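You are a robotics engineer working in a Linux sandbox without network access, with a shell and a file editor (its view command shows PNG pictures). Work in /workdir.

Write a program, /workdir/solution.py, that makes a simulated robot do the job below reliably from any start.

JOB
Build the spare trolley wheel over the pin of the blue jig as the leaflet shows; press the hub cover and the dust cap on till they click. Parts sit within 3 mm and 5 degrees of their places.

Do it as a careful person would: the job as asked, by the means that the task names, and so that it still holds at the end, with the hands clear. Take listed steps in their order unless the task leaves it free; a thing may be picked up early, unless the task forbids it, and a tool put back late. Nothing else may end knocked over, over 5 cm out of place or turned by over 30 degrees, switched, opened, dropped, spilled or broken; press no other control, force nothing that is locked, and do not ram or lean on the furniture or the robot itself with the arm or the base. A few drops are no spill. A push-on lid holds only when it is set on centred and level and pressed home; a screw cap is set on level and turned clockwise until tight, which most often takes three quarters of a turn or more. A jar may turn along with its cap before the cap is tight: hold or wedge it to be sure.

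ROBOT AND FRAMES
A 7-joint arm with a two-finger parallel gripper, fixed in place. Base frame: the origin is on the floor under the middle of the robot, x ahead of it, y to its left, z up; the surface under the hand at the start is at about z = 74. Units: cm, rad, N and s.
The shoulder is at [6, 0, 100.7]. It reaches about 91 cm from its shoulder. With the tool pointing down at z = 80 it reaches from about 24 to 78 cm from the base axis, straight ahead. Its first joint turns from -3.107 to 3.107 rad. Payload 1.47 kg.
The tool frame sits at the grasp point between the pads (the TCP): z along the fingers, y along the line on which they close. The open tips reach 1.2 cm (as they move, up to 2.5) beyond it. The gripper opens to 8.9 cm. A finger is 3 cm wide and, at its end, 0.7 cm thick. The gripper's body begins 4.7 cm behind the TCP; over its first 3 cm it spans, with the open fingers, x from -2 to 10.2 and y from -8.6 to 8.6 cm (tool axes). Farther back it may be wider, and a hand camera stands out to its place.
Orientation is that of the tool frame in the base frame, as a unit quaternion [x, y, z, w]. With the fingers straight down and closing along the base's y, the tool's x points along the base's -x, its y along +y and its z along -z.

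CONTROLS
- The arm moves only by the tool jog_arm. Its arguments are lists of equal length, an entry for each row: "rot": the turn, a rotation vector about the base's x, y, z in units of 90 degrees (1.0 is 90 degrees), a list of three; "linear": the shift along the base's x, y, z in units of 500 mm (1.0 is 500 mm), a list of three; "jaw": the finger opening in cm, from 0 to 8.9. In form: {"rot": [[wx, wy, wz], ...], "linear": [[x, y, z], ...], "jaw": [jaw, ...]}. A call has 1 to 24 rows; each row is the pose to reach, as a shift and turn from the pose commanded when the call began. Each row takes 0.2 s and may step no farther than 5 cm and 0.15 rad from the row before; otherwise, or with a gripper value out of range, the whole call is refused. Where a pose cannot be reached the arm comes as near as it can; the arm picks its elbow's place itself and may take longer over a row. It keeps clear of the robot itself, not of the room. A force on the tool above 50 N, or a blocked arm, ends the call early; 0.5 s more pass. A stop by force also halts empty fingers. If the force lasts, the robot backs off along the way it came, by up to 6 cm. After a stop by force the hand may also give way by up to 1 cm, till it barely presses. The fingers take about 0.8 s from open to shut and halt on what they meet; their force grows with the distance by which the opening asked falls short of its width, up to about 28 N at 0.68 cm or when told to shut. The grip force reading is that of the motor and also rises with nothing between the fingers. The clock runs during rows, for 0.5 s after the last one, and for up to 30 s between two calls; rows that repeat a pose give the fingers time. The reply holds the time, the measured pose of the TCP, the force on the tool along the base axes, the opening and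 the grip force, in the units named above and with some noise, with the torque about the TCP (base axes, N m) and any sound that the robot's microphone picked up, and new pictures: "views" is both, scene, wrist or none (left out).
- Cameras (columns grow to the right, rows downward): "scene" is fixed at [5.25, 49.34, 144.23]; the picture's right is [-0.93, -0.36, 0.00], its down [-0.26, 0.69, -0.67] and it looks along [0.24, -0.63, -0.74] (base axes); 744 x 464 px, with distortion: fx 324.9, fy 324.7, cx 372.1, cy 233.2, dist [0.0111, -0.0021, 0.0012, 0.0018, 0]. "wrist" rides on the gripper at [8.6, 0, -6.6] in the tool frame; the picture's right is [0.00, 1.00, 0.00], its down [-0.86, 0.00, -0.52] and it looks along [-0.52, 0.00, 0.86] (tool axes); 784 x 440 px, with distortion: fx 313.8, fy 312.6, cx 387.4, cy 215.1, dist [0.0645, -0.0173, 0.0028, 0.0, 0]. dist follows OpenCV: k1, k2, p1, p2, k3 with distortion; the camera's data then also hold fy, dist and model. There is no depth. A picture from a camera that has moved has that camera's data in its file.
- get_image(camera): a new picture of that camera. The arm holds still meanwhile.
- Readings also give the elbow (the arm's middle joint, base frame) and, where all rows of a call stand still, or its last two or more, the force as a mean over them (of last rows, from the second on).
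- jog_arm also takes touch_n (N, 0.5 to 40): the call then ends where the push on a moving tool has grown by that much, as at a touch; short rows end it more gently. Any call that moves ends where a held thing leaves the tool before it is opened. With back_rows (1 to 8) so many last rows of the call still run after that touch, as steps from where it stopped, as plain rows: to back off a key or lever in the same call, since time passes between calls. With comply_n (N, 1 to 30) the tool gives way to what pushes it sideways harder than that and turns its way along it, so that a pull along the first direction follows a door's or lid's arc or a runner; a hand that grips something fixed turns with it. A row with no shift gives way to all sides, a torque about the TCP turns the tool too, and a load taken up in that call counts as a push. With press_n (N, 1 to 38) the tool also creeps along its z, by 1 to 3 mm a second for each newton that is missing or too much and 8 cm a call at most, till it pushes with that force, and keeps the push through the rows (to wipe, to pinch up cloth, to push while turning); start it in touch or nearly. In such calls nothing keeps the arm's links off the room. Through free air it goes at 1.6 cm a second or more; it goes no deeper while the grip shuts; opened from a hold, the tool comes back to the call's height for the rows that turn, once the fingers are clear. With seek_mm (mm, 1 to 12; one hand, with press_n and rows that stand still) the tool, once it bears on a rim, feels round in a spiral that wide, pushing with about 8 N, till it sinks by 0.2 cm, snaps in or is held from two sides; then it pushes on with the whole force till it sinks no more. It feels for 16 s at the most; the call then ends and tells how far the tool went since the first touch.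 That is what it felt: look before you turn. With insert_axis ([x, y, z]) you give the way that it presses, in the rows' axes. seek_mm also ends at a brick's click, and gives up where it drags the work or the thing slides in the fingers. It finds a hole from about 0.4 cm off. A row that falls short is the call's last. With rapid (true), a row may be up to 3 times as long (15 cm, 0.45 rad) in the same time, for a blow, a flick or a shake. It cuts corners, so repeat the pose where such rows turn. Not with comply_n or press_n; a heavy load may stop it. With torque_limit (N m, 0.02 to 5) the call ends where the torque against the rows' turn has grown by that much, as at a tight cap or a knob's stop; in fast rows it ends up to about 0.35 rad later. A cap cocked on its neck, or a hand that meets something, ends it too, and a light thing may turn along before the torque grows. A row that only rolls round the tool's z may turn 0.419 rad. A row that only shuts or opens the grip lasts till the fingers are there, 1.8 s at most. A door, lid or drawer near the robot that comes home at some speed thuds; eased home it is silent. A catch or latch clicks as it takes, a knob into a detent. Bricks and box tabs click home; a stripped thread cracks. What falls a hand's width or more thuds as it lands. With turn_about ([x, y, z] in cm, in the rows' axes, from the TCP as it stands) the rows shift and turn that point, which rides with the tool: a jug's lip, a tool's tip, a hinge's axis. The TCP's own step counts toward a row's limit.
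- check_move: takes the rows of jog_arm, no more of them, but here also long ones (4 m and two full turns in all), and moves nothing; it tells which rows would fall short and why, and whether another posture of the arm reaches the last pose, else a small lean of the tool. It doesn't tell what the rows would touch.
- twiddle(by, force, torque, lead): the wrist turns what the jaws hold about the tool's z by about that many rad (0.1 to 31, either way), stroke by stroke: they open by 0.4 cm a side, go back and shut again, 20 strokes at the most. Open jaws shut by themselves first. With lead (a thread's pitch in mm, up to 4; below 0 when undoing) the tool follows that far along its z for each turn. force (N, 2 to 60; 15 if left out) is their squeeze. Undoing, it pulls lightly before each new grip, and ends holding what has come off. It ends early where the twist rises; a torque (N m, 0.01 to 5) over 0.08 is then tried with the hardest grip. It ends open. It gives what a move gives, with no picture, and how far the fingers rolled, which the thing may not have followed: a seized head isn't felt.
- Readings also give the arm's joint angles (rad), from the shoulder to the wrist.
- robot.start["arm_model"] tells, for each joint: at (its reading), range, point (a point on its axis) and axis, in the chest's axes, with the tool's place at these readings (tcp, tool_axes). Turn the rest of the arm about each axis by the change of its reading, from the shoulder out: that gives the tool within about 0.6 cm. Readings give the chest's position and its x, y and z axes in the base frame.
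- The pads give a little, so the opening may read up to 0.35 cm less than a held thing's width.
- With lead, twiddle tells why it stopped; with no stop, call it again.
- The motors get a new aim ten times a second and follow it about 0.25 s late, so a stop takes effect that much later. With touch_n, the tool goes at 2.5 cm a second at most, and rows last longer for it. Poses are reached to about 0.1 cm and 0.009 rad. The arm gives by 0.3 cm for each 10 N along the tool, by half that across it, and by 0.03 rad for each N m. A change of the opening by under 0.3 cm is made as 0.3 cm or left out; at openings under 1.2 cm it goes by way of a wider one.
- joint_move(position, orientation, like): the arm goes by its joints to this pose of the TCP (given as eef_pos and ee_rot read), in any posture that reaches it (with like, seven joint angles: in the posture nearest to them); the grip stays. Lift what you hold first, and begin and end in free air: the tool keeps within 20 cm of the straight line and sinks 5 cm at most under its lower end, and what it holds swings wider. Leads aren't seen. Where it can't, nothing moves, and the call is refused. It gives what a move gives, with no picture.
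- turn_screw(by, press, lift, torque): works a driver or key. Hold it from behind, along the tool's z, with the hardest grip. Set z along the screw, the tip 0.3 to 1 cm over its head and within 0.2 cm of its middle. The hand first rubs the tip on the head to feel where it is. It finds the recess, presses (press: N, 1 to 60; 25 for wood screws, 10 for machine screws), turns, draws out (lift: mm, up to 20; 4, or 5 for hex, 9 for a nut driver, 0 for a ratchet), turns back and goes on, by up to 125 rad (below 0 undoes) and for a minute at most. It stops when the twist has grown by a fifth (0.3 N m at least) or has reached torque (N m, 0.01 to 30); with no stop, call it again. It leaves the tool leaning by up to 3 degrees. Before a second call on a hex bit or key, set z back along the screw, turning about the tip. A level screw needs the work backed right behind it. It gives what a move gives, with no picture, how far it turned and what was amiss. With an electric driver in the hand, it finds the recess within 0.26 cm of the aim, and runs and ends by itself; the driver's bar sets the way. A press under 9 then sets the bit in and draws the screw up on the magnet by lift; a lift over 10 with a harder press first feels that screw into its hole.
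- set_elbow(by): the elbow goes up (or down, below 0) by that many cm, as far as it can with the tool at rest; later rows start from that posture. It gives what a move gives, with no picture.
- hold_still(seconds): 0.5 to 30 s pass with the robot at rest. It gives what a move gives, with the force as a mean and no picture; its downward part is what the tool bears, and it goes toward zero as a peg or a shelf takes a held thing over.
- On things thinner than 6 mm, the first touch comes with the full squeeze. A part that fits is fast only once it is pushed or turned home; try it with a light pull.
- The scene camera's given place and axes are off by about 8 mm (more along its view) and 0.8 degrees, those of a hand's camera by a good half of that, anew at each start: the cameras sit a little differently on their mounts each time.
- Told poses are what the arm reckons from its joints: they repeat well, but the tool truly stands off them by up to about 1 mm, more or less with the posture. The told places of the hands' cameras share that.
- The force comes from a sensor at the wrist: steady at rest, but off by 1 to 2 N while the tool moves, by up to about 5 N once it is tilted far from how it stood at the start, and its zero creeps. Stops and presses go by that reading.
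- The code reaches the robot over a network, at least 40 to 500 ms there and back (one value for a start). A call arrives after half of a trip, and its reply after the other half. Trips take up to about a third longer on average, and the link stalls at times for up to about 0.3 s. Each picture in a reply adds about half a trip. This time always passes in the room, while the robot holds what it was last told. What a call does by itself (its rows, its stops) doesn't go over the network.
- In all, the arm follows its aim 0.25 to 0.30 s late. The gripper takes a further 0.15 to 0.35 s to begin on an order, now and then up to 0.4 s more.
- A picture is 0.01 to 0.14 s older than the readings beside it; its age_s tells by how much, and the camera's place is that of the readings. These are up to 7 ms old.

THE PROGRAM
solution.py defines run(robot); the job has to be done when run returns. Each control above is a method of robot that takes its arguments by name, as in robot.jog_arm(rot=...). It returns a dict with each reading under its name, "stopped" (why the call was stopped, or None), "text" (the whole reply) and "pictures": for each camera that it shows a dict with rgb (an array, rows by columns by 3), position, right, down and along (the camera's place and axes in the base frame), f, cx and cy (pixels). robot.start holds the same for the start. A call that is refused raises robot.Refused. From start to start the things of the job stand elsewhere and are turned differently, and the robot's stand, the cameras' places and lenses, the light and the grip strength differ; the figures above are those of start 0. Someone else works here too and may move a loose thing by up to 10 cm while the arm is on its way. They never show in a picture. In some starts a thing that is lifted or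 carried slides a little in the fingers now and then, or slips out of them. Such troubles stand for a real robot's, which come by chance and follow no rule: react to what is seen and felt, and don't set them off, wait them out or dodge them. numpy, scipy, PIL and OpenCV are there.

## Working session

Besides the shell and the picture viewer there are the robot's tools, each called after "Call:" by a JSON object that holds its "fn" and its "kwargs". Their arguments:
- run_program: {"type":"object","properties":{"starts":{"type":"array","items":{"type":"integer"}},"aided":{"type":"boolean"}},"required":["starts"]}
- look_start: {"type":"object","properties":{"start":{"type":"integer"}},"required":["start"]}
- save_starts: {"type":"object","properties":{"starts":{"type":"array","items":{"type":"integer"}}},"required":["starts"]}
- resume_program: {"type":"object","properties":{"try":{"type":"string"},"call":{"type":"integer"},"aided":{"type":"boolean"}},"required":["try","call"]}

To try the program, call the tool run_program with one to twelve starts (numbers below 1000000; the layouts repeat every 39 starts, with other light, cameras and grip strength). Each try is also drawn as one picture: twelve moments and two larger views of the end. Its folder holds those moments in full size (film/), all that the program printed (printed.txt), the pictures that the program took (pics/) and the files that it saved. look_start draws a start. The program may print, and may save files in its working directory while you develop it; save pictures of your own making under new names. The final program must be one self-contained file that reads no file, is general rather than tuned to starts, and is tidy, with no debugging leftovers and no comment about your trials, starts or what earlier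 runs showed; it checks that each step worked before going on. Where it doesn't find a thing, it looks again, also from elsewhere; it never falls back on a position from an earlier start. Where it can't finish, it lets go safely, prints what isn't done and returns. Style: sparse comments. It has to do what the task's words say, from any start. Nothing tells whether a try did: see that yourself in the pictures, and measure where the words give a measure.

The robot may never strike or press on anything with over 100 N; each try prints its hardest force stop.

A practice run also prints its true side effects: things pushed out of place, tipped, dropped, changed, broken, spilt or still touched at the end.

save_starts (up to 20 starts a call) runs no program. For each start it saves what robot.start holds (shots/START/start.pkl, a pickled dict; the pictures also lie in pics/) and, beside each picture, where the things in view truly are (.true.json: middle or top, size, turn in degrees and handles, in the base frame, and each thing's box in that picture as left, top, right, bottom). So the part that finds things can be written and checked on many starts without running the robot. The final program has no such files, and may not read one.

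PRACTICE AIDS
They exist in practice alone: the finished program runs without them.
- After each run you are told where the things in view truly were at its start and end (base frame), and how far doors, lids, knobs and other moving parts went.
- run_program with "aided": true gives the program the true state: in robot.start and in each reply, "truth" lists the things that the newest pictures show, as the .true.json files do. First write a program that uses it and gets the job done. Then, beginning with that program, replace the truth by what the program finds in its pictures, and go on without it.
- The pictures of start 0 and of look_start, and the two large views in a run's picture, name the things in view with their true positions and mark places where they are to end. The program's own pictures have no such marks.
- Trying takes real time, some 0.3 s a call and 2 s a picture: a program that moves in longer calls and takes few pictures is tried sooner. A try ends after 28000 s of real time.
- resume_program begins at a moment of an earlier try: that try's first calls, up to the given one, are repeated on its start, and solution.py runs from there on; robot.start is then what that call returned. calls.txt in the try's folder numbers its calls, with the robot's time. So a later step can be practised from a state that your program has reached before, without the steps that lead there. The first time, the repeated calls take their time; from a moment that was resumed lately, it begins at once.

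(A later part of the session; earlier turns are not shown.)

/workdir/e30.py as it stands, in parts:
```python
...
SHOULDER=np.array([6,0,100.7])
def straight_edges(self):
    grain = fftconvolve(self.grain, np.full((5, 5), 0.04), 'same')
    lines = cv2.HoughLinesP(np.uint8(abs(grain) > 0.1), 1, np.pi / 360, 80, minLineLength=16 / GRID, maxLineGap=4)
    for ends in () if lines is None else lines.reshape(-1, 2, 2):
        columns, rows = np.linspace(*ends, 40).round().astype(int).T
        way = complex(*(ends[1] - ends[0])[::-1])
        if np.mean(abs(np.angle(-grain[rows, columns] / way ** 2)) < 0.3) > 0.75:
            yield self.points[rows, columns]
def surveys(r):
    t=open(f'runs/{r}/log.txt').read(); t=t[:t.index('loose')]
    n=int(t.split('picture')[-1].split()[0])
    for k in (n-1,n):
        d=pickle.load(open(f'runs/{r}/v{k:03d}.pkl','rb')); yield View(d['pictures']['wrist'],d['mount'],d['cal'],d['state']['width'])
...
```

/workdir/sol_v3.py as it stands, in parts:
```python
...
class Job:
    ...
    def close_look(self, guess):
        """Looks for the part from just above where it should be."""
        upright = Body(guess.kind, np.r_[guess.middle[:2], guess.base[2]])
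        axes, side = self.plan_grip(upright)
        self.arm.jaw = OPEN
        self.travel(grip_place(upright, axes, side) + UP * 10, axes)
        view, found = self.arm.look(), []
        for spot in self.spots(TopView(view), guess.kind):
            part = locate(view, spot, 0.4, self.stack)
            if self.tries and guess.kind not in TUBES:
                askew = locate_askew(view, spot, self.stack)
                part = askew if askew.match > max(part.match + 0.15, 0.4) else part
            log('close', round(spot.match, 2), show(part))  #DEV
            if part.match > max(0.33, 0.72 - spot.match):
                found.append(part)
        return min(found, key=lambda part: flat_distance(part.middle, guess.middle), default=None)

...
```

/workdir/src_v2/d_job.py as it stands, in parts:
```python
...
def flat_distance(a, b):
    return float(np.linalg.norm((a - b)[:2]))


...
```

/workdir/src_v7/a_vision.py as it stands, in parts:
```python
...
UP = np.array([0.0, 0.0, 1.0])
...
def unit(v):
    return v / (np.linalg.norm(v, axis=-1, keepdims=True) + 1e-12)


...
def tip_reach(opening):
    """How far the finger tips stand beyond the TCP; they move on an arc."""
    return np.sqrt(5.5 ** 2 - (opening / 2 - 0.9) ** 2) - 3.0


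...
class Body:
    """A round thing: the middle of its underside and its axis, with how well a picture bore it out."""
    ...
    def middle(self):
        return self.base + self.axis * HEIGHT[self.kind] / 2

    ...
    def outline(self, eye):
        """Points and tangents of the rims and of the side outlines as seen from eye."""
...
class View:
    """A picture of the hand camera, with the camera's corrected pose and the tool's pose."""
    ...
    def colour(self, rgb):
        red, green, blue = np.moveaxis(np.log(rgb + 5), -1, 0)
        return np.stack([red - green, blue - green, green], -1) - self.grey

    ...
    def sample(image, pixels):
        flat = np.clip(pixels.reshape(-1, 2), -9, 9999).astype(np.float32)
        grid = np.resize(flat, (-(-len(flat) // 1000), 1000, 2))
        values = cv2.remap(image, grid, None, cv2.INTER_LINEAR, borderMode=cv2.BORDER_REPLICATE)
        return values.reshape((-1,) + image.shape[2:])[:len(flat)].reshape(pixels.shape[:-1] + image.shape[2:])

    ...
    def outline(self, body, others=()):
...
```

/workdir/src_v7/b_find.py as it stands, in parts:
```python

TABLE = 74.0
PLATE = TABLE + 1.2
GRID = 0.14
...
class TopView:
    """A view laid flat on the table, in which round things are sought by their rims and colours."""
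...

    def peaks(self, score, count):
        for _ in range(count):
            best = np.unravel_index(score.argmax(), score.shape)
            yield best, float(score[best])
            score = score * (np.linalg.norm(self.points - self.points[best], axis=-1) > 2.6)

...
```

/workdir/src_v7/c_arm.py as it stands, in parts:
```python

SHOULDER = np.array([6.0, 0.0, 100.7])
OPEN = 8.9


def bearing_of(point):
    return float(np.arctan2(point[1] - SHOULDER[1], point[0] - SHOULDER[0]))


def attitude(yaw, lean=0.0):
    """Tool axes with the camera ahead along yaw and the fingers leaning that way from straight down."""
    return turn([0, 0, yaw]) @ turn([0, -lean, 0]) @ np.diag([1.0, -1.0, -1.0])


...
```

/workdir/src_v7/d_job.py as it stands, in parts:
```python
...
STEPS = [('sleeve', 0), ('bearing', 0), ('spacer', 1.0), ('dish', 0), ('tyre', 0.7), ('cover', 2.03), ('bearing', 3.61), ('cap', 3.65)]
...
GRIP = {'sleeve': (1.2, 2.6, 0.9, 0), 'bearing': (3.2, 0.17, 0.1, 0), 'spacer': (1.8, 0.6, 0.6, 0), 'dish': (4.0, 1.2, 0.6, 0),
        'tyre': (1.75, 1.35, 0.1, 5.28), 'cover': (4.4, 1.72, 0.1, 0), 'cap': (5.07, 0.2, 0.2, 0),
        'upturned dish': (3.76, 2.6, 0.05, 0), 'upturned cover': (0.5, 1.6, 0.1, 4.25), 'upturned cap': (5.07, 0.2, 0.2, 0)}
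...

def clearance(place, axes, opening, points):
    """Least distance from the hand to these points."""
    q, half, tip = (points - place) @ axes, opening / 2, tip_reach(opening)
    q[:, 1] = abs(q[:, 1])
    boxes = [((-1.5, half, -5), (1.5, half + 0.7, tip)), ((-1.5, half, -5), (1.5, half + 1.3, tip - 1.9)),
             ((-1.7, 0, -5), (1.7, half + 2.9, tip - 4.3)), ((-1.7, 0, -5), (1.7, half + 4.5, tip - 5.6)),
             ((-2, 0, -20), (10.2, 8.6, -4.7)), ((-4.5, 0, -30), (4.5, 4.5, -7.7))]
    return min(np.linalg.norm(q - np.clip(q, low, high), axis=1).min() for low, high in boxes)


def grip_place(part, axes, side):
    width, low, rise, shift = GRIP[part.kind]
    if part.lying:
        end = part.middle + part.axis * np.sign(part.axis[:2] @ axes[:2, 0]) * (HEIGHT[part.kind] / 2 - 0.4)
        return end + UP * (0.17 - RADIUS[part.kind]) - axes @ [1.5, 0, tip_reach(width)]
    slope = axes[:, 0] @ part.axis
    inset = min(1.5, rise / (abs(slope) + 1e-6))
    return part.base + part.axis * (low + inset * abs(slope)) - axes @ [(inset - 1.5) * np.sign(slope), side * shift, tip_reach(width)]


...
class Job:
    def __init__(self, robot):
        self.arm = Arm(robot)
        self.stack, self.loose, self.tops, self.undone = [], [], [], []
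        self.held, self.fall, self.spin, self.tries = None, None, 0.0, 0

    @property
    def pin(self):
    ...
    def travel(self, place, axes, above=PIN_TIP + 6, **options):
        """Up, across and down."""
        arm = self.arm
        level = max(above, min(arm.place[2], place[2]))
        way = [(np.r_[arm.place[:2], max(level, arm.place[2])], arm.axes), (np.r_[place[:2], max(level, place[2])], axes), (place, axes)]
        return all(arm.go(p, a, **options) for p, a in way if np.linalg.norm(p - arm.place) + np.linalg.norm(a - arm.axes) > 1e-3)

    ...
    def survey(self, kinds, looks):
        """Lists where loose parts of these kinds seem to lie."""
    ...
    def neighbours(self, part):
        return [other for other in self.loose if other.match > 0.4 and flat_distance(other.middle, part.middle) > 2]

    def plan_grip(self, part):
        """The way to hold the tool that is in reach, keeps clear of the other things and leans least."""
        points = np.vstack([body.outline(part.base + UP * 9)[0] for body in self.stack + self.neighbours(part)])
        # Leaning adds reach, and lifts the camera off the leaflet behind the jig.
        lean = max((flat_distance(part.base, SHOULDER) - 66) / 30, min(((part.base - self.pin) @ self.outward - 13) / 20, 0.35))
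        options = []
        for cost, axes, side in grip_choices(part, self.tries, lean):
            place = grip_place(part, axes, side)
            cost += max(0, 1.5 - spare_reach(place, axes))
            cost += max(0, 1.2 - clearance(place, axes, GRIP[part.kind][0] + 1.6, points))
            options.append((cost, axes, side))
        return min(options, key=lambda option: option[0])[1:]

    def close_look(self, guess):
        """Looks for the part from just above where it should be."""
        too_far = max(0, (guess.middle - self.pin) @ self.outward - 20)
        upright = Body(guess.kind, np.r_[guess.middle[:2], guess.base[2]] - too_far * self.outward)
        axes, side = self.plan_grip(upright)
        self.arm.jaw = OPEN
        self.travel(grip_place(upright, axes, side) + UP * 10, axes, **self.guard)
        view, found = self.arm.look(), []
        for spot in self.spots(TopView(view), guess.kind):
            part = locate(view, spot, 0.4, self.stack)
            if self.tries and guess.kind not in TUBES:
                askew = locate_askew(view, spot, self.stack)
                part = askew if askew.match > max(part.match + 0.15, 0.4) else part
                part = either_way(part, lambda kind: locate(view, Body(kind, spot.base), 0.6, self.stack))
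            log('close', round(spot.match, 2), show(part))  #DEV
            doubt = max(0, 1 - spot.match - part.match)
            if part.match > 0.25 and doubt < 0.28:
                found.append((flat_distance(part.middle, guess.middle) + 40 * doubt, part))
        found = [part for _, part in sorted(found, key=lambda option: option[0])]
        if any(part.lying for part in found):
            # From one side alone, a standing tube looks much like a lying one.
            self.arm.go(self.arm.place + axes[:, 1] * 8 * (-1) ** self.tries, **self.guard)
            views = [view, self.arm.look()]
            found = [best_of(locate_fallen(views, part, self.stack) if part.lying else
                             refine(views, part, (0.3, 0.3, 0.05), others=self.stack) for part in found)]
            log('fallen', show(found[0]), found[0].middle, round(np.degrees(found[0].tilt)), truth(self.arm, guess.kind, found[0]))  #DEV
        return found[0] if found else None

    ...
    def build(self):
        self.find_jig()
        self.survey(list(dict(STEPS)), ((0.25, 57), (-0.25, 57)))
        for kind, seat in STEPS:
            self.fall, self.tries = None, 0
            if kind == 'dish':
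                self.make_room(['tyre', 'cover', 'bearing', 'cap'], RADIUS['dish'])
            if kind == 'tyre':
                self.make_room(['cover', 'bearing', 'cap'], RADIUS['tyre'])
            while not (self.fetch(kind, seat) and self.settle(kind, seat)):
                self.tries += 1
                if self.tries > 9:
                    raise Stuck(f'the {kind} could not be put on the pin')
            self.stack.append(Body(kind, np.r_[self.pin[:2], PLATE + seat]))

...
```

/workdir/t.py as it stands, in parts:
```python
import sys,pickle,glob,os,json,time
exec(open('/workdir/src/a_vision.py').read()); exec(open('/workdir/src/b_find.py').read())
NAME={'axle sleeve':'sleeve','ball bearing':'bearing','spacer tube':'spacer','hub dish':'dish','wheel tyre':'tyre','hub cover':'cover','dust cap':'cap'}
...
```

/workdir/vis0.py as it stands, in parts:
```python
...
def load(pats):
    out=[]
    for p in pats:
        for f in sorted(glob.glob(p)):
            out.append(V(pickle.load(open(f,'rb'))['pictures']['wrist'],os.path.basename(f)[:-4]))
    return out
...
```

View /workdir/tmp/b.png

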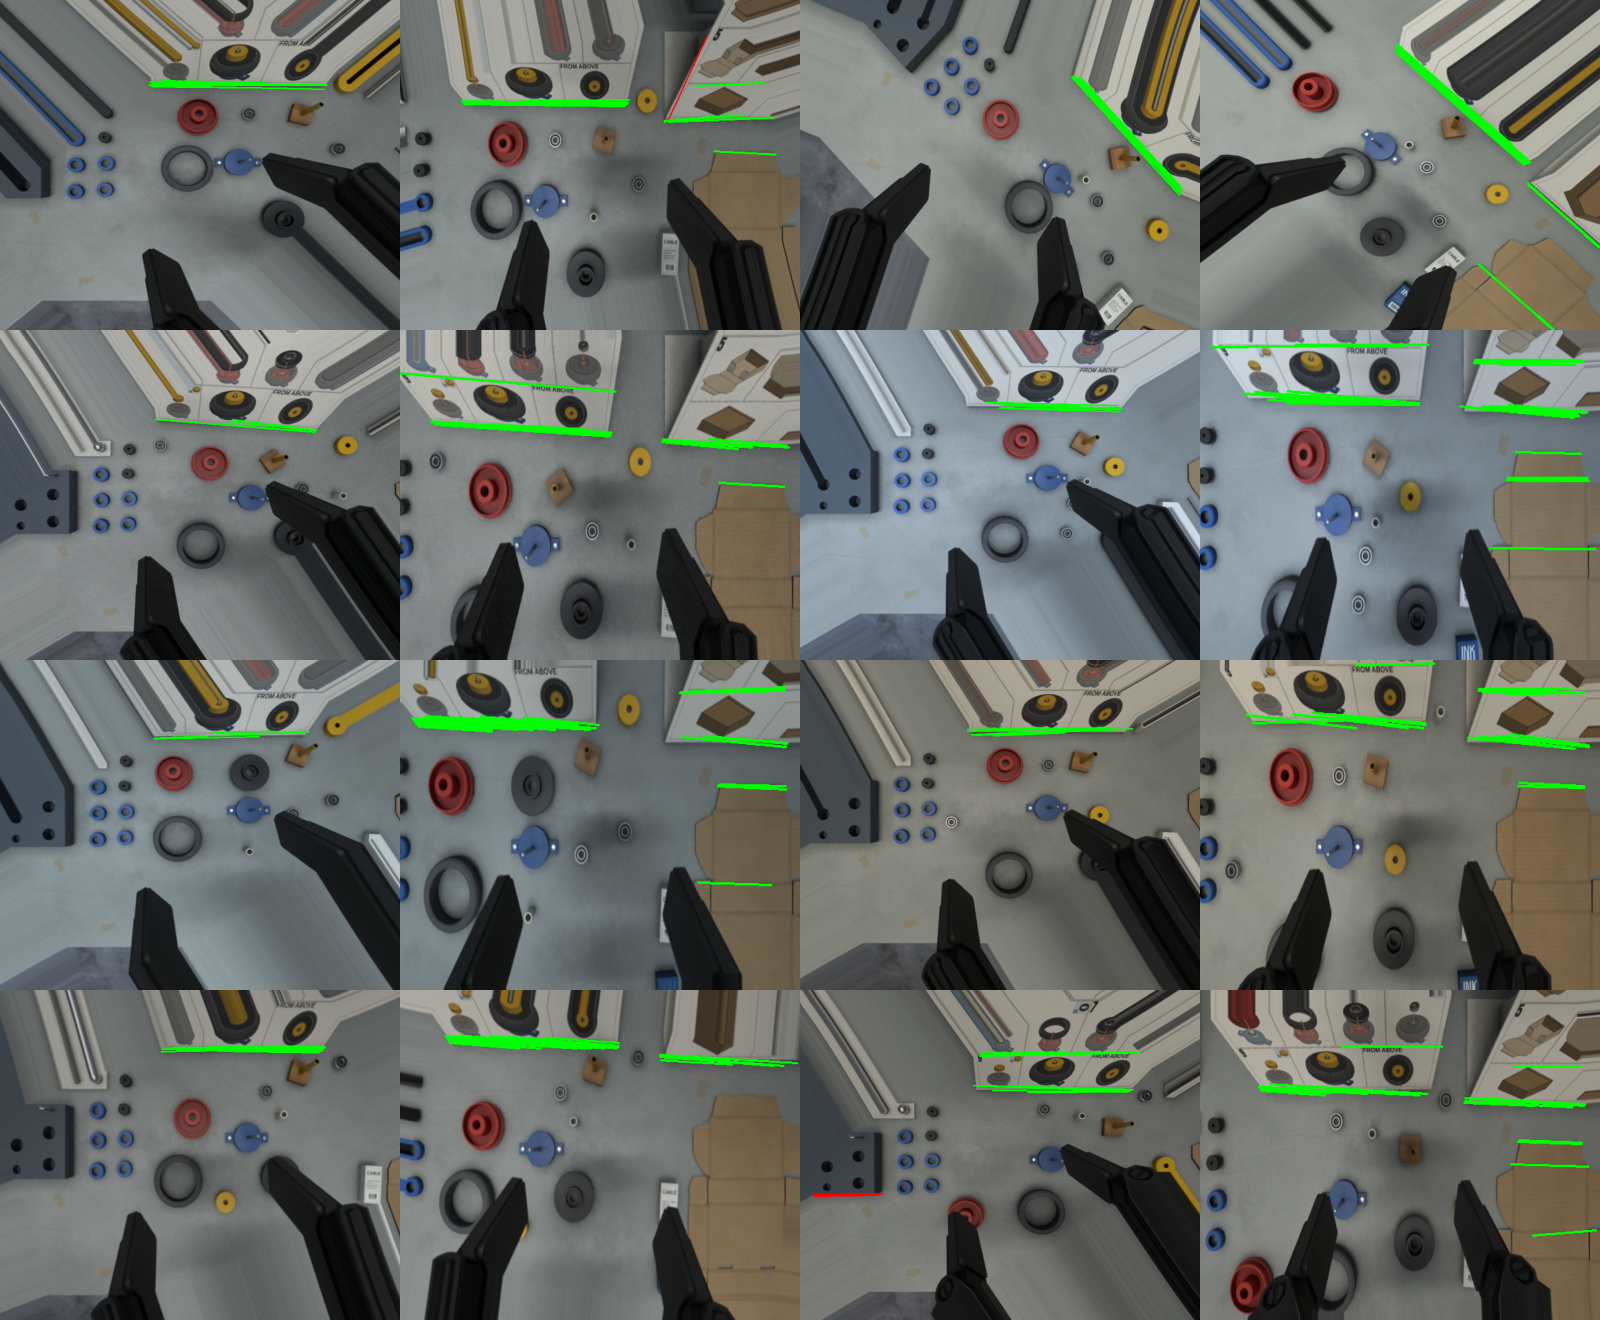

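```bash
cd /workdir && python - <<'E'
s=open('e30.py').read()
a=s.index('def straight_edges'); b=s.index('def surveys')
s=s[:a]+'''def straight_edges(self):
    plain = self.valid * (cv2.blur(self.colour[..., 0], (21, 21)) < 0.1)
    lines = cv2.createLineSegmentDetector(0, float(os.environ.get('SC',.5))).detect(np.uint8(np.clip(128 + float(os.environ.get('G',150)) * self.colour[..., 2], 0, 255)))[0]
    for ends in () if lines is None else lines.reshape(-1, 2, 2):
        if np.linalg.norm(ends[1] - ends[0]) > 12 / GRID and View.sample(plain, np.linspace(*ends)).mean() > 0.6:
            yield self.corner + GRID * ends[:, ::-1]
'''+s[b:]
open('e31.py','w').write(s)
E
python e31.py 028_start211 028_start215 034_start222 034_start228 035_start237 035_start240 035_start236 034_start230 | tr '\n' ';'
```

```text
028_start211 6 0.01;028_start211 12 0.01;028_start215 6 0.01;028_start215 4 0.01;034_start222 8 0.01;034_start222 16 0.01;034_start228 8 0.01;034_start228 11 0.01;035_start237 6 0.01;035_start237 10 0.01;035_start240 8 0.01;035_start240 9 0.01;035_start236 5 0.01;035_start236 4 0.01;034_start230 9 0.01;034_start230 17 0.01;
```

View /workdir/tmp/b.png

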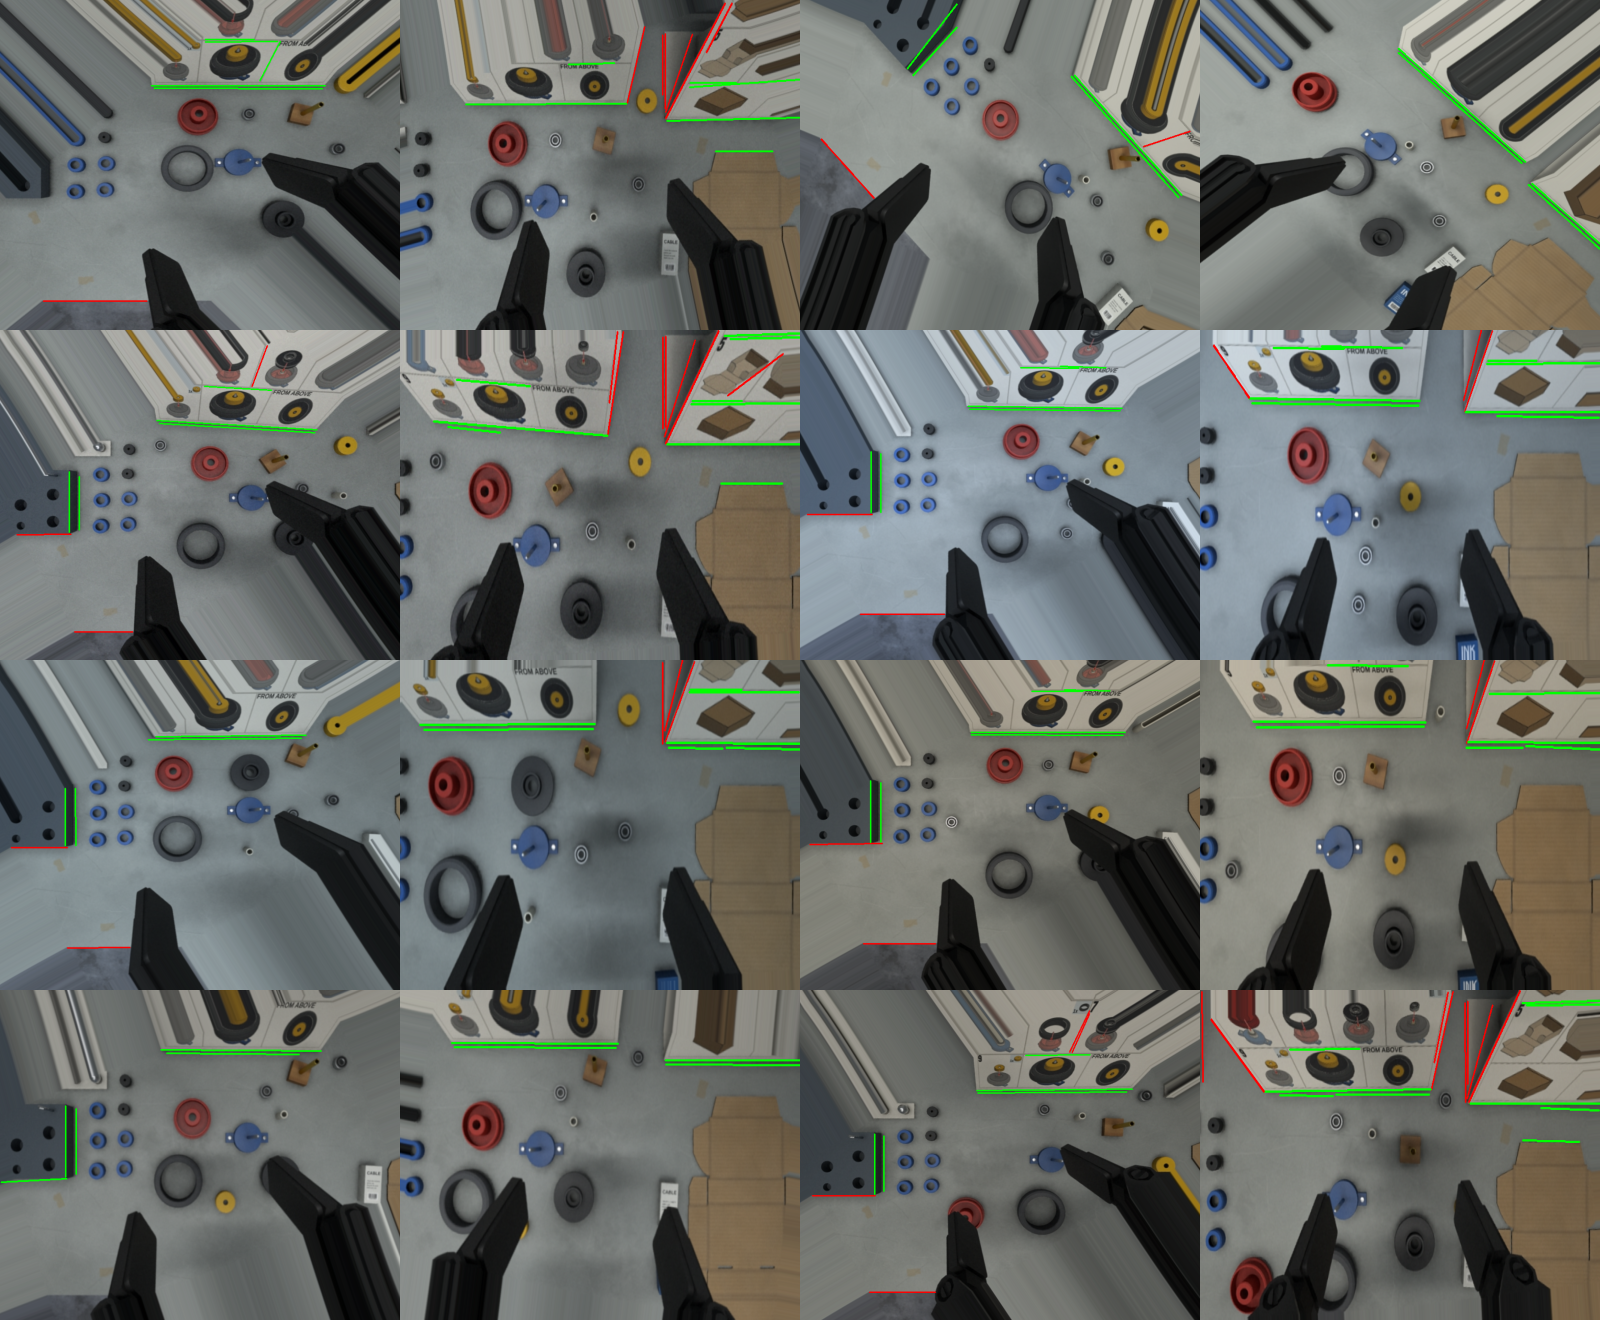

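```bash
cd /workdir && python - <<'E'
import re
p='src/b_find.py'; s=open(p).read()
s=s.replace('''    def peaks(self, score, count):''','''    def leaflets(self):
        """Points on the leaflets, which slant up and back from long straight edges that face the robot."""
        neutral = self.valid * (cv2.blur(self.colour[..., 0], (21, 21)) < 0.12)
        lines = cv2.createLineSegmentDetector(0, 0.5).detect(np.uint8(np.clip(128 + 150 * self.colour[..., 2], 0, 255)))[0]
        for ends in () if lines is None else lines.reshape(-1, 2, 2):
            a, b = (np.r_[self.corner + GRID * end[::-1], TABLE] for end in ends)
            back, length = np.cross(UP, unit(b - a)), flat_distance(a, b)
            if length > 20 and back @ unit(a + b - 2 * SHOULDER) > 0.55 and View.sample(neutral, np.linspace(*ends)).mean() > 0.6:
                for height in range(22):
                    yield from np.linspace(a, b, int(length)) + height * (UP + 0.73 * back)

    def peaks(self, score, count):''')
s=s.replace('''TABLE = 74.0
''','''SHOULDER = np.array([6.0, 0.0, 100.7])
TABLE = 74.0
''')
open(p,'w').write(s)
p='src/c_arm.py'; s=open(p).read()
s=s.replace('''SHOULDER = np.array([6.0, 0.0, 100.7])
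''','')
open(p,'w').write(s)
p='src/d_job.py'; s=open(p).read()
s=s.replace('''        self.held, self.fall, self.spin, self.tries = None, None, 0.0, 0
''','''        self.held, self.fall, self.spin, self.tries = None, None, 0.0, 0
        self.leaflets = np.zeros((0, 3))
''')
s=s.replace('''        points = np.vstack([body.outline(part.base + UP * 9)[0] for body in self.stack + self.neighbours(part)])
''','''        points = np.vstack([body.outline(part.base + UP * 9)[0] for body in self.stack + self.neighbours(part)] +
                           [self.leaflets[np.linalg.norm(self.leaflets - part.base, axis=1) < 22]])
''')
s=s.replace('''        self.survey(list(dict(STEPS)), ((0.25, 57), (-0.25, 57)))
''','''        self.survey(list(dict(STEPS)), ((0.25, 57), (-0.25, 57)))
        self.leaflets = np.reshape([point for top in self.tops for point in top.leaflets()], (-1, 3))
''')
open(p,'w').write(s)
E
cat > e32.py <<'E'
exec(open('e30.py').read().split("if __name__")[0]); exec(open('src/c_arm.py').read()); exec(open('src/d_job.py').read())
LAY=pickle.load(open('layouts.pkl','rb'))
def stands(r):
    out={}
    for f in sorted(glob.glob(f'runs/{r}/v*.pkl')):
        for t in pickle.load(open(f,'rb')).get('truth') or []:
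            if 'leaflet' in t['name']: out.setdefault(t['name'],t)
    P=[]
    for t in out.values():
        y=np.radians(t['yaw']); along=np.array([np.cos(y),np.sin(y),0]); back=np.cross(UP,along); c=np.r_[t['centre'][:2],74]-9.65*back
        P.append(np.array([c+along*u+h*(UP+.728*back) for u in np.linspace(-21,21,85) for h in np.arange(0,26,.5)]))
    return P
def one(r):
    s=int(r.split('start')[1])%39; l=LAY[s]
    job=Job.__new__(Job); job.stack=[Body('jig',[*l['jig'][:2],74])]; job.tries=0
    job.loose=[Body(NAME[n],[*c[:2],PLATE if 'sleeve' in n else TABLE],match=1) for n,c in l['parts']]
    seen=np.reshape([p for v in surveys(r) for p in TopView(v).leaflets()],(-1,3)); S=stands(r); true=np.vstack(S)
    foot=seen[seen[:,2]<74.1]; tf=true[true[:,2]<74.1]
    cover=[round(float((np.linalg.norm(p[p[:,2]<74.1][:,None]-foot,axis=-1).min(1)<1.0).mean()),2) if len(foot) else 0 for p in S]
    out=[]
    for part in job.loose:
        res=[]
        for job.leaflets in (np.zeros((0,3)),seen):
            t0=time.time(); axes,side=job.plan_grip(part); place=grip_place(part,axes,side)
            spin=np.angle(np.exp(1j*(np.arctan2(axes[1,0],axes[0,0])-bearing_of(part.base))))
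            res.append('%.2f/%.1f c%.1f'%(np.arcsin(axes[2,0]),spin,min(9,clearance(place,axes,GRIP[part.kind][0]+1.6,true))))
        if res[0]!=res[1] or float(res[0].split('c')[1])<1: out.append(f'{part.kind} {res[0]} > {res[1]} ({time.time()-t0:.1f}s)')
    return f'{s} {len(seen)} {cover} '+' | '.join(out)
if __name__=='__main__':
    from multiprocessing import Pool
    R={}
    for d in sorted(glob.glob('runs/0[12][0-9]_start*')):
        if d[5:8]>='019' and d[5:8] not in ('027',) and os.path.exists(d+'/v010.pkl'): R[int(d.split('start')[1])%39]=d[5:]
    for line in Pool(4).map(one,[R[k] for k in sorted(R)]): print(line)
E
nproc; time OMP_NUM_THREADS=1 python e32.py
```

```text
2
0 2618 [1.0] 
1 2618 [1.0] 
2 2618 [1.0, 0.87] 
4 3058 [1.0, 0.87] cap 0.00/-0.6 c0.4 > 0.00/-1.0 c2.0 (0.4s)
5 3124 [1.0, 0.8] bearing 0.25/0.0 c0.9 > 0.25/-0.2 c1.4 (0.4s)
6 2552 [1.0, 0.8] spacer 0.35/0.0 c0.0 > 0.80/0.4 c0.6 (0.4s)
7 2442 [1.0, 0.89] 
8 2508 [1.0, 0.75] 
9 2398 [1.0] 
10 2530 [1.0] 
11 2244 [0.93] 
12 2926 [1.0] 
13 3542 [1.0, 0.78] bearing 0.10/-0.0 c0.6 > 0.10/-0.2 c1.4 (0.5s)
14 2596 [1.0, 0.85] cap 0.00/-0.0 c0.2 > 0.00/-0.2 c1.0 (0.4s)
15 2596 [1.0] spacer 0.05/0.0 c0.7 > 0.10/0.0 c1.3 (0.4s) | bearing 0.00/-0.0 c3.3 > 0.00/-1.6 c9.0 (0.4s)
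16 2618 [1.0, 0.87] cap 0.15/-0.0 c0.0 > 0.60/-0.2 c0.2 (0.5s)
17 3080 [1.0, 0.82] 
18 2596 [1.0, 0.85] 
19 2398 [1.0] 
20 2750 [1.0, 0.58] 
21 2552 [1.0] 
22 3498 [1.0, 0.82] 
23 2244 [0.96] 
24 2596 [1.0, 0.85] 
25 2992 [1.0, 0.78] 
26 2926 [1.0] bearing 0.05/0.0 c0.6 > 0.05/-0.2 c1.8 (0.4s) | bearing 0.45/0.0 c0.0 > 0.65/-0.6 c0.8 (0.2s)
27 2574 [1.0, 0.82] cap 0.00/0.0 c0.0 > 0.00/0.6 c0.7 (0.4s)
28 2574 [1.0] 
29 2552 [1.0, 0.55] 
30 2508 [1.0, 0.75] 
31 3630 [1.0] 
32 2596 [1.0, 0.85] bearing 0.00/0.0 c0.0 > 0.00/0.4 c1.2 (0.5s)
33 2530 [1.0] 
34 2508 [1.0, 0.75] 
35 2552 [1.0] bearing 0.05/0.0 c0.0 > 0.10/-0.2 c1.2 (0.4s) | bearing 0.10/0.0 c0.0 > 0.50/0.2 c1.1 (0.5s)
36 2574 [1.0, 0.82] 
37 2596 [1.0, 0.85] 
38 2574 [1.0, 0.87] 
real	1m2.643s
user	1m58.366s
sys	0m1.399s
```

```bash
cd /workdir && cat > e33.py <<'E'
exec(open('e32.py').read().split("def one")[0])
for r,kind,idx,lean in [('030_start201','spacer',0,.35),('028_start221','bearing',1,.45),('025_start183','cap',0,0),('025_start188','bearing',None,0),('024_start152','bearing',None,.05),('024_start152','bearing',None,.1),('028_start211','cap',0,.15),('021_start143','bearing',1,.2)]:
    s=int(r.split('start')[1])%39; l=LAY[s]; true=np.vstack(stands(r))
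    for n,c in l['parts']:
        if NAME[n]!=kind: continue
        part=Body(kind,[*c[:2],74]); axes=attitude(bearing_of(part.base),lean); place=grip_place(part,axes,1)
        q=(true-place)@axes
        for name,m in (('cam',(q[:,0]>4.5)&(q[:,0]<10.2)&(q[:,2]<-4.7)&(q[:,2]>-9)),('body',(q[:,0]>-2)&(q[:,0]<2)&(q[:,2]<-4.7))):
            y=q[m,1]; print(s,kind,c,lean,name,'y+ %.1f y- %.1f'%(min(y[y>0],default=99),max(y[y<0],default=-99)),end=' | ')
        print()
E
python e33.py; python - <<'E'
import cv2
im=cv2.imread('/workdir/shots/20/pics/000_scene.png'); print(im.shape)
import numpy as np
T=[cv2.imread(f'/workdir/shots/{s}/pics/000_scene.png') for s in (0,5,11,20)]
cv2.imwrite('/workdir/tmp/b.png',np.vstack([np.hstack(T[:2]),np.hstack(T[2:])]))
E
```

```text
6 spacer [82.6, -8.2, 75.3] 0.35 cam y+ 6.2 y- -5.0 | 6 spacer [82.6, -8.2, 75.3] 0.35 body y+ 99.0 y- -99.0 | 
26 bearing [68.9, 15.4, 74.5] 0.45 cam y+ 99.0 y- -99.0 | 26 bearing [68.9, 15.4, 74.5] 0.45 body y+ 99.0 y- -99.0 | 
26 bearing [76.5, 35.5, 74.5] 0.45 cam y+ 6.4 y- -99.0 | 26 bearing [76.5, 35.5, 74.5] 0.45 body y+ 11.2 y- -99.0 | 
27 cap [70.1, -8.8, 74.6] 0 cam y+ 4.9 y- -8.7 | 27 cap [70.1, -8.8, 74.6] 0 body y+ 99.0 y- -99.0 | 
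32 bearing [69.1, -3.0, 74.5] 0 cam y+ 6.5 y- -99.0 | 32 bearing [69.1, -3.0, 74.5] 0 body y+ 99.0 y- -99.0 | 
32 bearing [50.9, -2.8, 74.5] 0 cam y+ 99.0 y- -99.0 | 32 bearing [50.9, -2.8, 74.5] 0 body y+ 99.0 y- -99.0 | 
35 bearing [69.8, 17.9, 74.5] 0.05 cam y+ 8.1 y- -99.0 | 35 bearing [69.8, 17.9, 74.5] 0.05 body y+ 99.0 y- -99.0 | 
35 bearing [73.7, -9.4, 74.5] 0.05 cam y+ 99.0 y- -4.7 | 35 bearing [73.7, -9.4, 74.5] 0.05 body y+ 99.0 y- -39.7 | 
35 bearing [69.8, 17.9, 74.5] 0.1 cam y+ 9.2 y- -99.0 | 35 bearing [69.8, 17.9, 74.5] 0.1 body y+ 99.0 y- -99.0 | 
35 bearing [73.7, -9.4, 74.5] 0.1 cam y+ 99.0 y- -4.8 | 35 bearing [73.7, -9.4, 74.5] 0.1 body y+ 99.0 y- -41.8 | 
16 cap [77.1, -0.2, 74.6] 0.15 cam y+ 4.8 y- -5.2 | 16 cap [77.1, -0.2, 74.6] 0.15 body y+ 99.0 y- -99.0 | 
26 bearing [68.9, 15.4, 74.5] 0.2 cam y+ 18.9 y- -99.0 | 26 bearing [68.9, 15.4, 74.5] 0.2 body y+ 36.8 y- -99.0 | 
26 bearing [76.5, 35.5, 74.5] 0.2 cam y+ 6.6 y- -99.0 | 26 bearing [76.5, 35.5, 74.5] 0.2 body y+ 7.1 y- -99.0 | 
(464, 744, 3)
```

View /workdir/runs/035_start240/film.png

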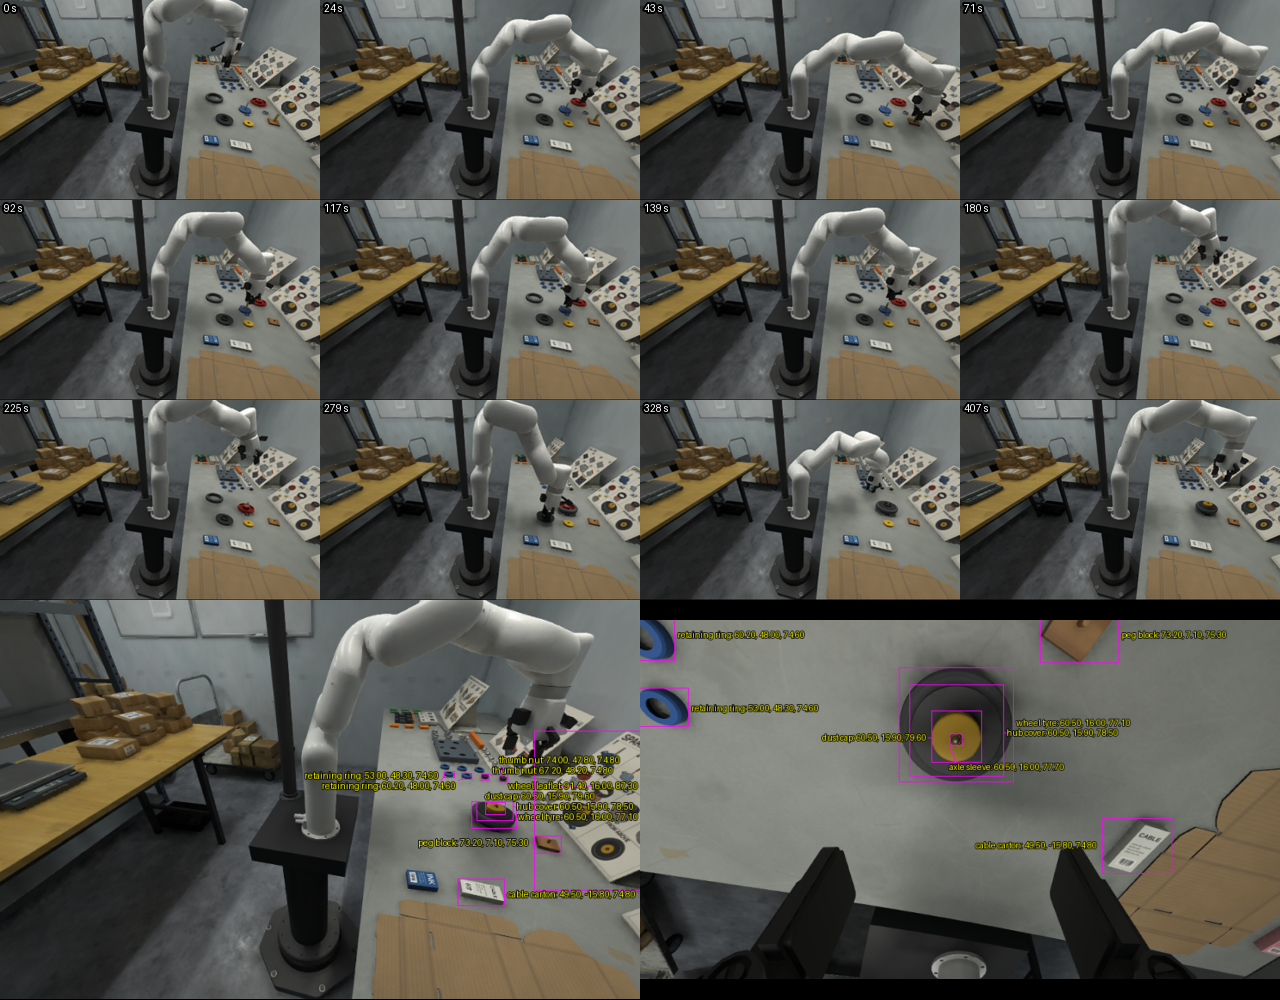

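```bash
cd /workdir && grep -n -B14 -A4 'picture 48' runs/026_start201/log.txt | cut -c1-220; python - <<'E'
p='/workdir/src/d_job.py'; s=open(p).read()
s=s.replace('''((-1.7, 0, -5), (1.7, half + 4.5, tip - 5.6)),
             ((-2, 0, -20), (10.2, 8.6, -4.7))''','''((-2, 0, -8), (2, half + 4.5, tip - 5.6)),
             ((-2, 0, -20), (10.2, 4.6, -4.7))''')
s=s.replace('''        # Leaning adds reach, and lifts the camera off the leaflet behind the jig.
        lean = max((flat_distance(part.base, SHOULDER) - 66) / 30, min(((part.base - self.pin) @ self.outward - 13) / 20, 0.35))
''','''        # Leaning adds reach.
        lean = (flat_distance(part.base, SHOULDER) - 66) / 30
''')
open(p,'w').write(s)
E
OMP_NUM_THREADS=1 python e32.py | grep '>'
```

```text
210-  picture 43
211-close 0.22 spacer [ 47.15 -15.84  74.  ] ax [0. 0.] m 0.30
212-    171 417.9 [ 53.15 -13.96  87.1 ] F [-0.4  0.4 -0.4] w 8.88
213-  picture 44
214-close 0.22 spacer [ 47.37 -15.83  74.  ] ax [-0. -0.] m 0.30
215-close 0.21 spacer [ 51.28 -17.12  74.  ] ax [-0. -0.] m 0.19
216-    173 427.6 [ 34.13 -15.04  87.11] F [-0.3  0.4 -0.3] w 8.88
217-  picture 45
218-    175 432.8 [ 69.37   8.65 104.97] F [0.1 0.5 0.2] w 8.88
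219-  picture 46
220-    177 435.6 [ 63.97  26.97 105.01] F [0.2 0.4 0.6] w 8.88
221-  picture 47
222-loose dish [72. 27.] 0.82; cap [59.  2.] 0.79; tyre [42. 26.] 0.74; cover [46.  3.] 0.58; cap [90. 16.] 0.22; bearing [60. 15.] 0.00; spacer [ 91. -13.] 0.65; spacer [74. 55.] 0.32; spacer [73. 51.] 0.28; spacer [57.
223-    179 460.2 [ 88.59 -12.8   87.5 ] F [-0.8  1.8  2. ] w 8.92
224:  picture 48
225-close 0.34 spacer [ 90.86 -12.62  74.  ] ax [-0. -0.] m 0.65
226-close 0.25 spacer [ 82.4  -18.81  74.  ] ax [-0.  0.] m 0.18
227-    181 463.1 [ 89.52 -12.43  86.98] F [0.6 0.7 0.2] w 3.4
228-    182 466.5 [ 89.5  -12.39  80.89] F [0.9 0.6 0.1] w 3.4
5 3124 [1.0, 0.8] bearing 0.05/0.0 c0.0 > 0.05/1.4 c1.1 (0.5s)
6 2552 [1.0, 0.8] spacer 0.35/0.0 c0.0 > 0.35/0.6 c0.0 (0.4s)
13 3542 [1.0, 0.78] bearing 0.00/0.0 c0.3 > 0.05/-0.2 c1.3 (0.4s)
15 2596 [1.0] bearing 0.00/-0.0 c6.4 > 0.00/0.4 c5.3 (0.4s)
16 2618 [1.0, 0.87] cap 0.15/-0.0 c0.0 > 0.55/-0.0 c0.2 (0.4s)
26 2926 [1.0] bearing 0.00/0.0 c0.7 > 0.00/-0.2 c1.2 (0.3s) | bearing 0.45/0.0 c0.0 > 0.65/-0.6 c0.8 (0.4s)
27 2574 [1.0, 0.82] cap 0.00/0.0 c0.3 > 0.00/0.2 c2.1 (0.3s)
35 2552 [1.0] bearing 0.00/-0.0 c0.1 > 0.05/-0.2 c1.2 (0.4s) | bearing 0.10/0.0 c0.2 > 0.10/-1.6 c2.5 (0.3s)
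```

```bash
cd /workdir && python - <<'E'
p='/workdir/src/d_job.py'; s=open(p).read()
a=s.index('def clearance'); b=s.index('def grip_place')
s=s[:a]+'''def clearance(place, axes, opening, points):
    """Least distance from the hand to these points; below 0 where one lies inside it."""
    q, half, tip = (points - place) @ axes, opening / 2, tip_reach(opening)
    q[:, 1] = abs(q[:, 1])
    boxes = [((-1.5, half, -5), (1.5, half + 0.7, tip)), ((-1.5, half, -5), (1.5, half + 1.3, tip - 1.9)),
             ((-1.7, -9, -8), (1.7, half + 2.9, tip - 4.3)), ((-2, -9, -8), (2, half + 4.5, tip - 5.6)),
             ((-2, -9, -20), (10.2, 4.6, -4.7)), ((-4.5, -9, -30), (4.5, 4.5, -7.7))]
    gaps = np.array([np.maximum(low - q, q - high) for low, high in boxes])
    return (np.linalg.norm(np.maximum(gaps, 0), axis=-1) + np.minimum(gaps.max(-1), 0)).min(initial=99)


'''+s[b:]
s=s.replace('''        too_far = max(0, (guess.middle - self.pin) @ self.outward - 20)
        upright = Body(guess.kind, np.r_[guess.middle[:2], guess.base[2]] - too_far * self.outward)
        axes, side = self.plan_grip(upright)
        self.arm.jaw = OPEN
        self.travel(grip_place(upright, axes, side) + UP * 10, axes, **self.guard)
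''','''        upright = Body(guess.kind, np.r_[guess.middle[:2], guess.base[2]])
        axes, side = self.plan_grip(upright)
        place = grip_place(upright, axes, side) + UP * 10
        for _ in range(15):
            if min(clearance(place - back * self.outward, axes, OPEN, self.leaflets) for back in (0, 10)) < 1:
                place = place + 0.5 * UP - self.outward
        self.arm.jaw = OPEN
        self.travel(place, axes, **self.guard)
''')
open(p,'w').write(s)
E
OMP_NUM_THREADS=1 python e32.py | grep '>'
```

```text
5 3124 [1.0, 0.8] bearing 0.05/0.0 c-0.1 > 0.05/1.4 c1.1 (0.8s)
6 2552 [1.0, 0.8] spacer 0.35/0.0 c0.0 > 0.35/0.6 c-0.0 (0.8s)
13 3542 [1.0, 0.78] bearing 0.00/0.0 c0.3 > 0.05/-0.2 c1.3 (0.8s)
15 2596 [1.0] bearing 0.00/-0.0 c6.4 > 0.00/0.4 c5.3 (0.7s)
16 2618 [1.0, 0.87] cap 0.15/-0.0 c-0.5 > 0.55/-0.0 c0.2 (0.7s)
26 2926 [1.0] bearing 0.00/0.0 c0.7 > 0.00/-0.2 c1.2 (0.4s) | bearing 0.45/0.0 c-0.1 > 0.65/-0.6 c0.8 (0.7s)
27 2574 [1.0, 0.82] cap 0.00/0.0 c0.3 > 0.00/0.2 c2.1 (0.7s)
35 2552 [1.0] bearing 0.00/-0.0 c0.1 > 0.05/-0.2 c1.2 (0.8s) | bearing 0.10/0.0 c0.2 > 0.10/-1.6 c2.5 (0.8s)
```

```bash
cd /workdir && cat > e34.py <<'E'
exec(open('e32.py').read().split("def one")[0])
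R={}
for d in sorted(glob.glob('runs/0[12][0-9]_start*')):
    if d[5:8]>='019' and d[5:8] not in ('027',) and os.path.exists(d+'/v010.pkl'): R[int(d.split('start')[1])%39]=d[5:]
for s in sorted(R):
    r=R[s]; seen=np.reshape([p for v in surveys(r) for p in TopView(v).leaflets()],(-1,3)); foot=seen[seen[:,2]<74.1]; o=[]; used=np.zeros(len(foot),bool)
    for P in stands(r):
        f=P[P[:,2]<74.1]; c=f.mean(0); al=unit(f[-1]-f[0]); bk=np.cross(UP,al); u,w=(foot-c)@al,(foot-c)@bk; m=(abs(w)<2)&(abs(u)<24)
        o.append('u %.1f %.1f w %.1f'%(u[m].min(),u[m].max(),w[m].min()))
    pin=LAY[s]['jig']; print(s,o,'nearest x %.1f'%(foot[:,0].min()-pin[0]))
E
python e34.py
```

```text
0 ['u -21.3 21.6 w 0.2'] nearest x 18.2
1 ['u -21.6 21.4 w 0.2'] nearest x 18.5
2 ['u -21.4 21.3 w 0.1', 'u -20.4 14.9 w 0.1'] nearest x 17.9
4 ['u -21.3 21.6 w 0.2', 'u -20.4 14.9 w -0.1'] nearest x 17.6
5 ['u -21.4 21.6 w -0.0', 'u -20.3 11.9 w 0.0'] nearest x 11.8
6 ['u -21.3 21.5 w 0.2', 'u -20.3 11.9 w 0.1'] nearest x 18.0
7 ['u -21.5 21.7 w -0.0', 'u -20.3 15.9 w -0.1'] nearest x 17.8
8 ['u -21.5 21.5 w 0.0', 'u -20.4 9.9 w 0.1'] nearest x 17.7
9 ['u -21.5 21.2 w 0.1'] nearest x 18.1
10 ['u -21.3 21.7 w 0.2'] nearest x 17.9
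11 ['u -17.4 21.3 w 0.1'] nearest x 18.2
12 ['u -21.4 21.7 w -0.1'] nearest x 12.2
13 ['u -21.4 21.9 w 0.1', 'u -20.2 10.9 w 0.1'] nearest x 8.3
14 ['u -21.4 21.8 w 0.1', 'u -20.3 13.9 w 0.0'] nearest x 17.9
15 ['u -21.5 21.7 w 0.1'] nearest x 18.0
16 ['u -21.3 21.7 w 0.1', 'u -20.1 14.9 w -0.1'] nearest x 17.6
17 ['u -21.4 21.5 w 0.2', 'u -20.5 12.9 w 0.3'] nearest x 12.1
18 ['u -21.2 21.6 w 0.1', 'u -20.3 13.9 w 0.0'] nearest x 18.3
19 ['u -21.7 21.8 w 0.3'] nearest x 18.2
20 ['u -21.4 21.4 w 0.2', 'u -20.3 2.2 w 0.3'] nearest x -25.3
21 ['u -21.7 21.3 w 0.1'] nearest x 17.8
22 ['u -21.5 21.7 w 0.3', 'u -20.5 12.9 w 0.2'] nearest x 12.0
23 ['u -18.7 21.4 w 0.2'] nearest x 18.5
24 ['u -21.4 21.4 w 0.2', 'u -20.6 13.9 w 0.2'] nearest x 18.1
25 ['u -21.5 21.6 w 0.1', 'u -20.2 10.9 w 0.0'] nearest x 11.8
26 ['u -21.2 21.6 w 0.1'] nearest x 12.1
27 ['u -21.4 21.6 w -0.1', 'u -20.2 12.9 w -0.1'] nearest x 17.9
28 ['u -21.2 21.4 w 0.2'] nearest x 18.1
29 ['u -21.7 21.5 w 0.3', 'u -20.1 15.0 w -0.5'] nearest x 17.3
30 ['u -21.5 21.6 w 0.2', 'u -20.4 9.9 w 0.2'] nearest x 18.1
31 ['u -21.4 21.6 w 0.3'] nearest x 8.1
32 ['u -21.3 21.7 w 0.2', 'u -20.3 13.9 w 0.0'] nearest x 18.0
33 ['u -21.3 21.8 w 0.2'] nearest x 42.2
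34 ['u -21.7 21.6 w 0.4', 'u -20.4 9.9 w 0.2'] nearest x 17.7
35 ['u -21.6 21.6 w 0.1'] nearest x 17.8
36 ['u -21.2 21.8 w 0.0', 'u -20.2 12.9 w 0.0'] nearest x 17.9
37 ['u -21.3 21.6 w 0.0', 'u -20.6 13.9 w -0.1'] nearest x 17.9
38 ['u -21.6 21.7 w 0.3', 'u -20.1 14.9 w 0.2'] nearest x 18.4
```

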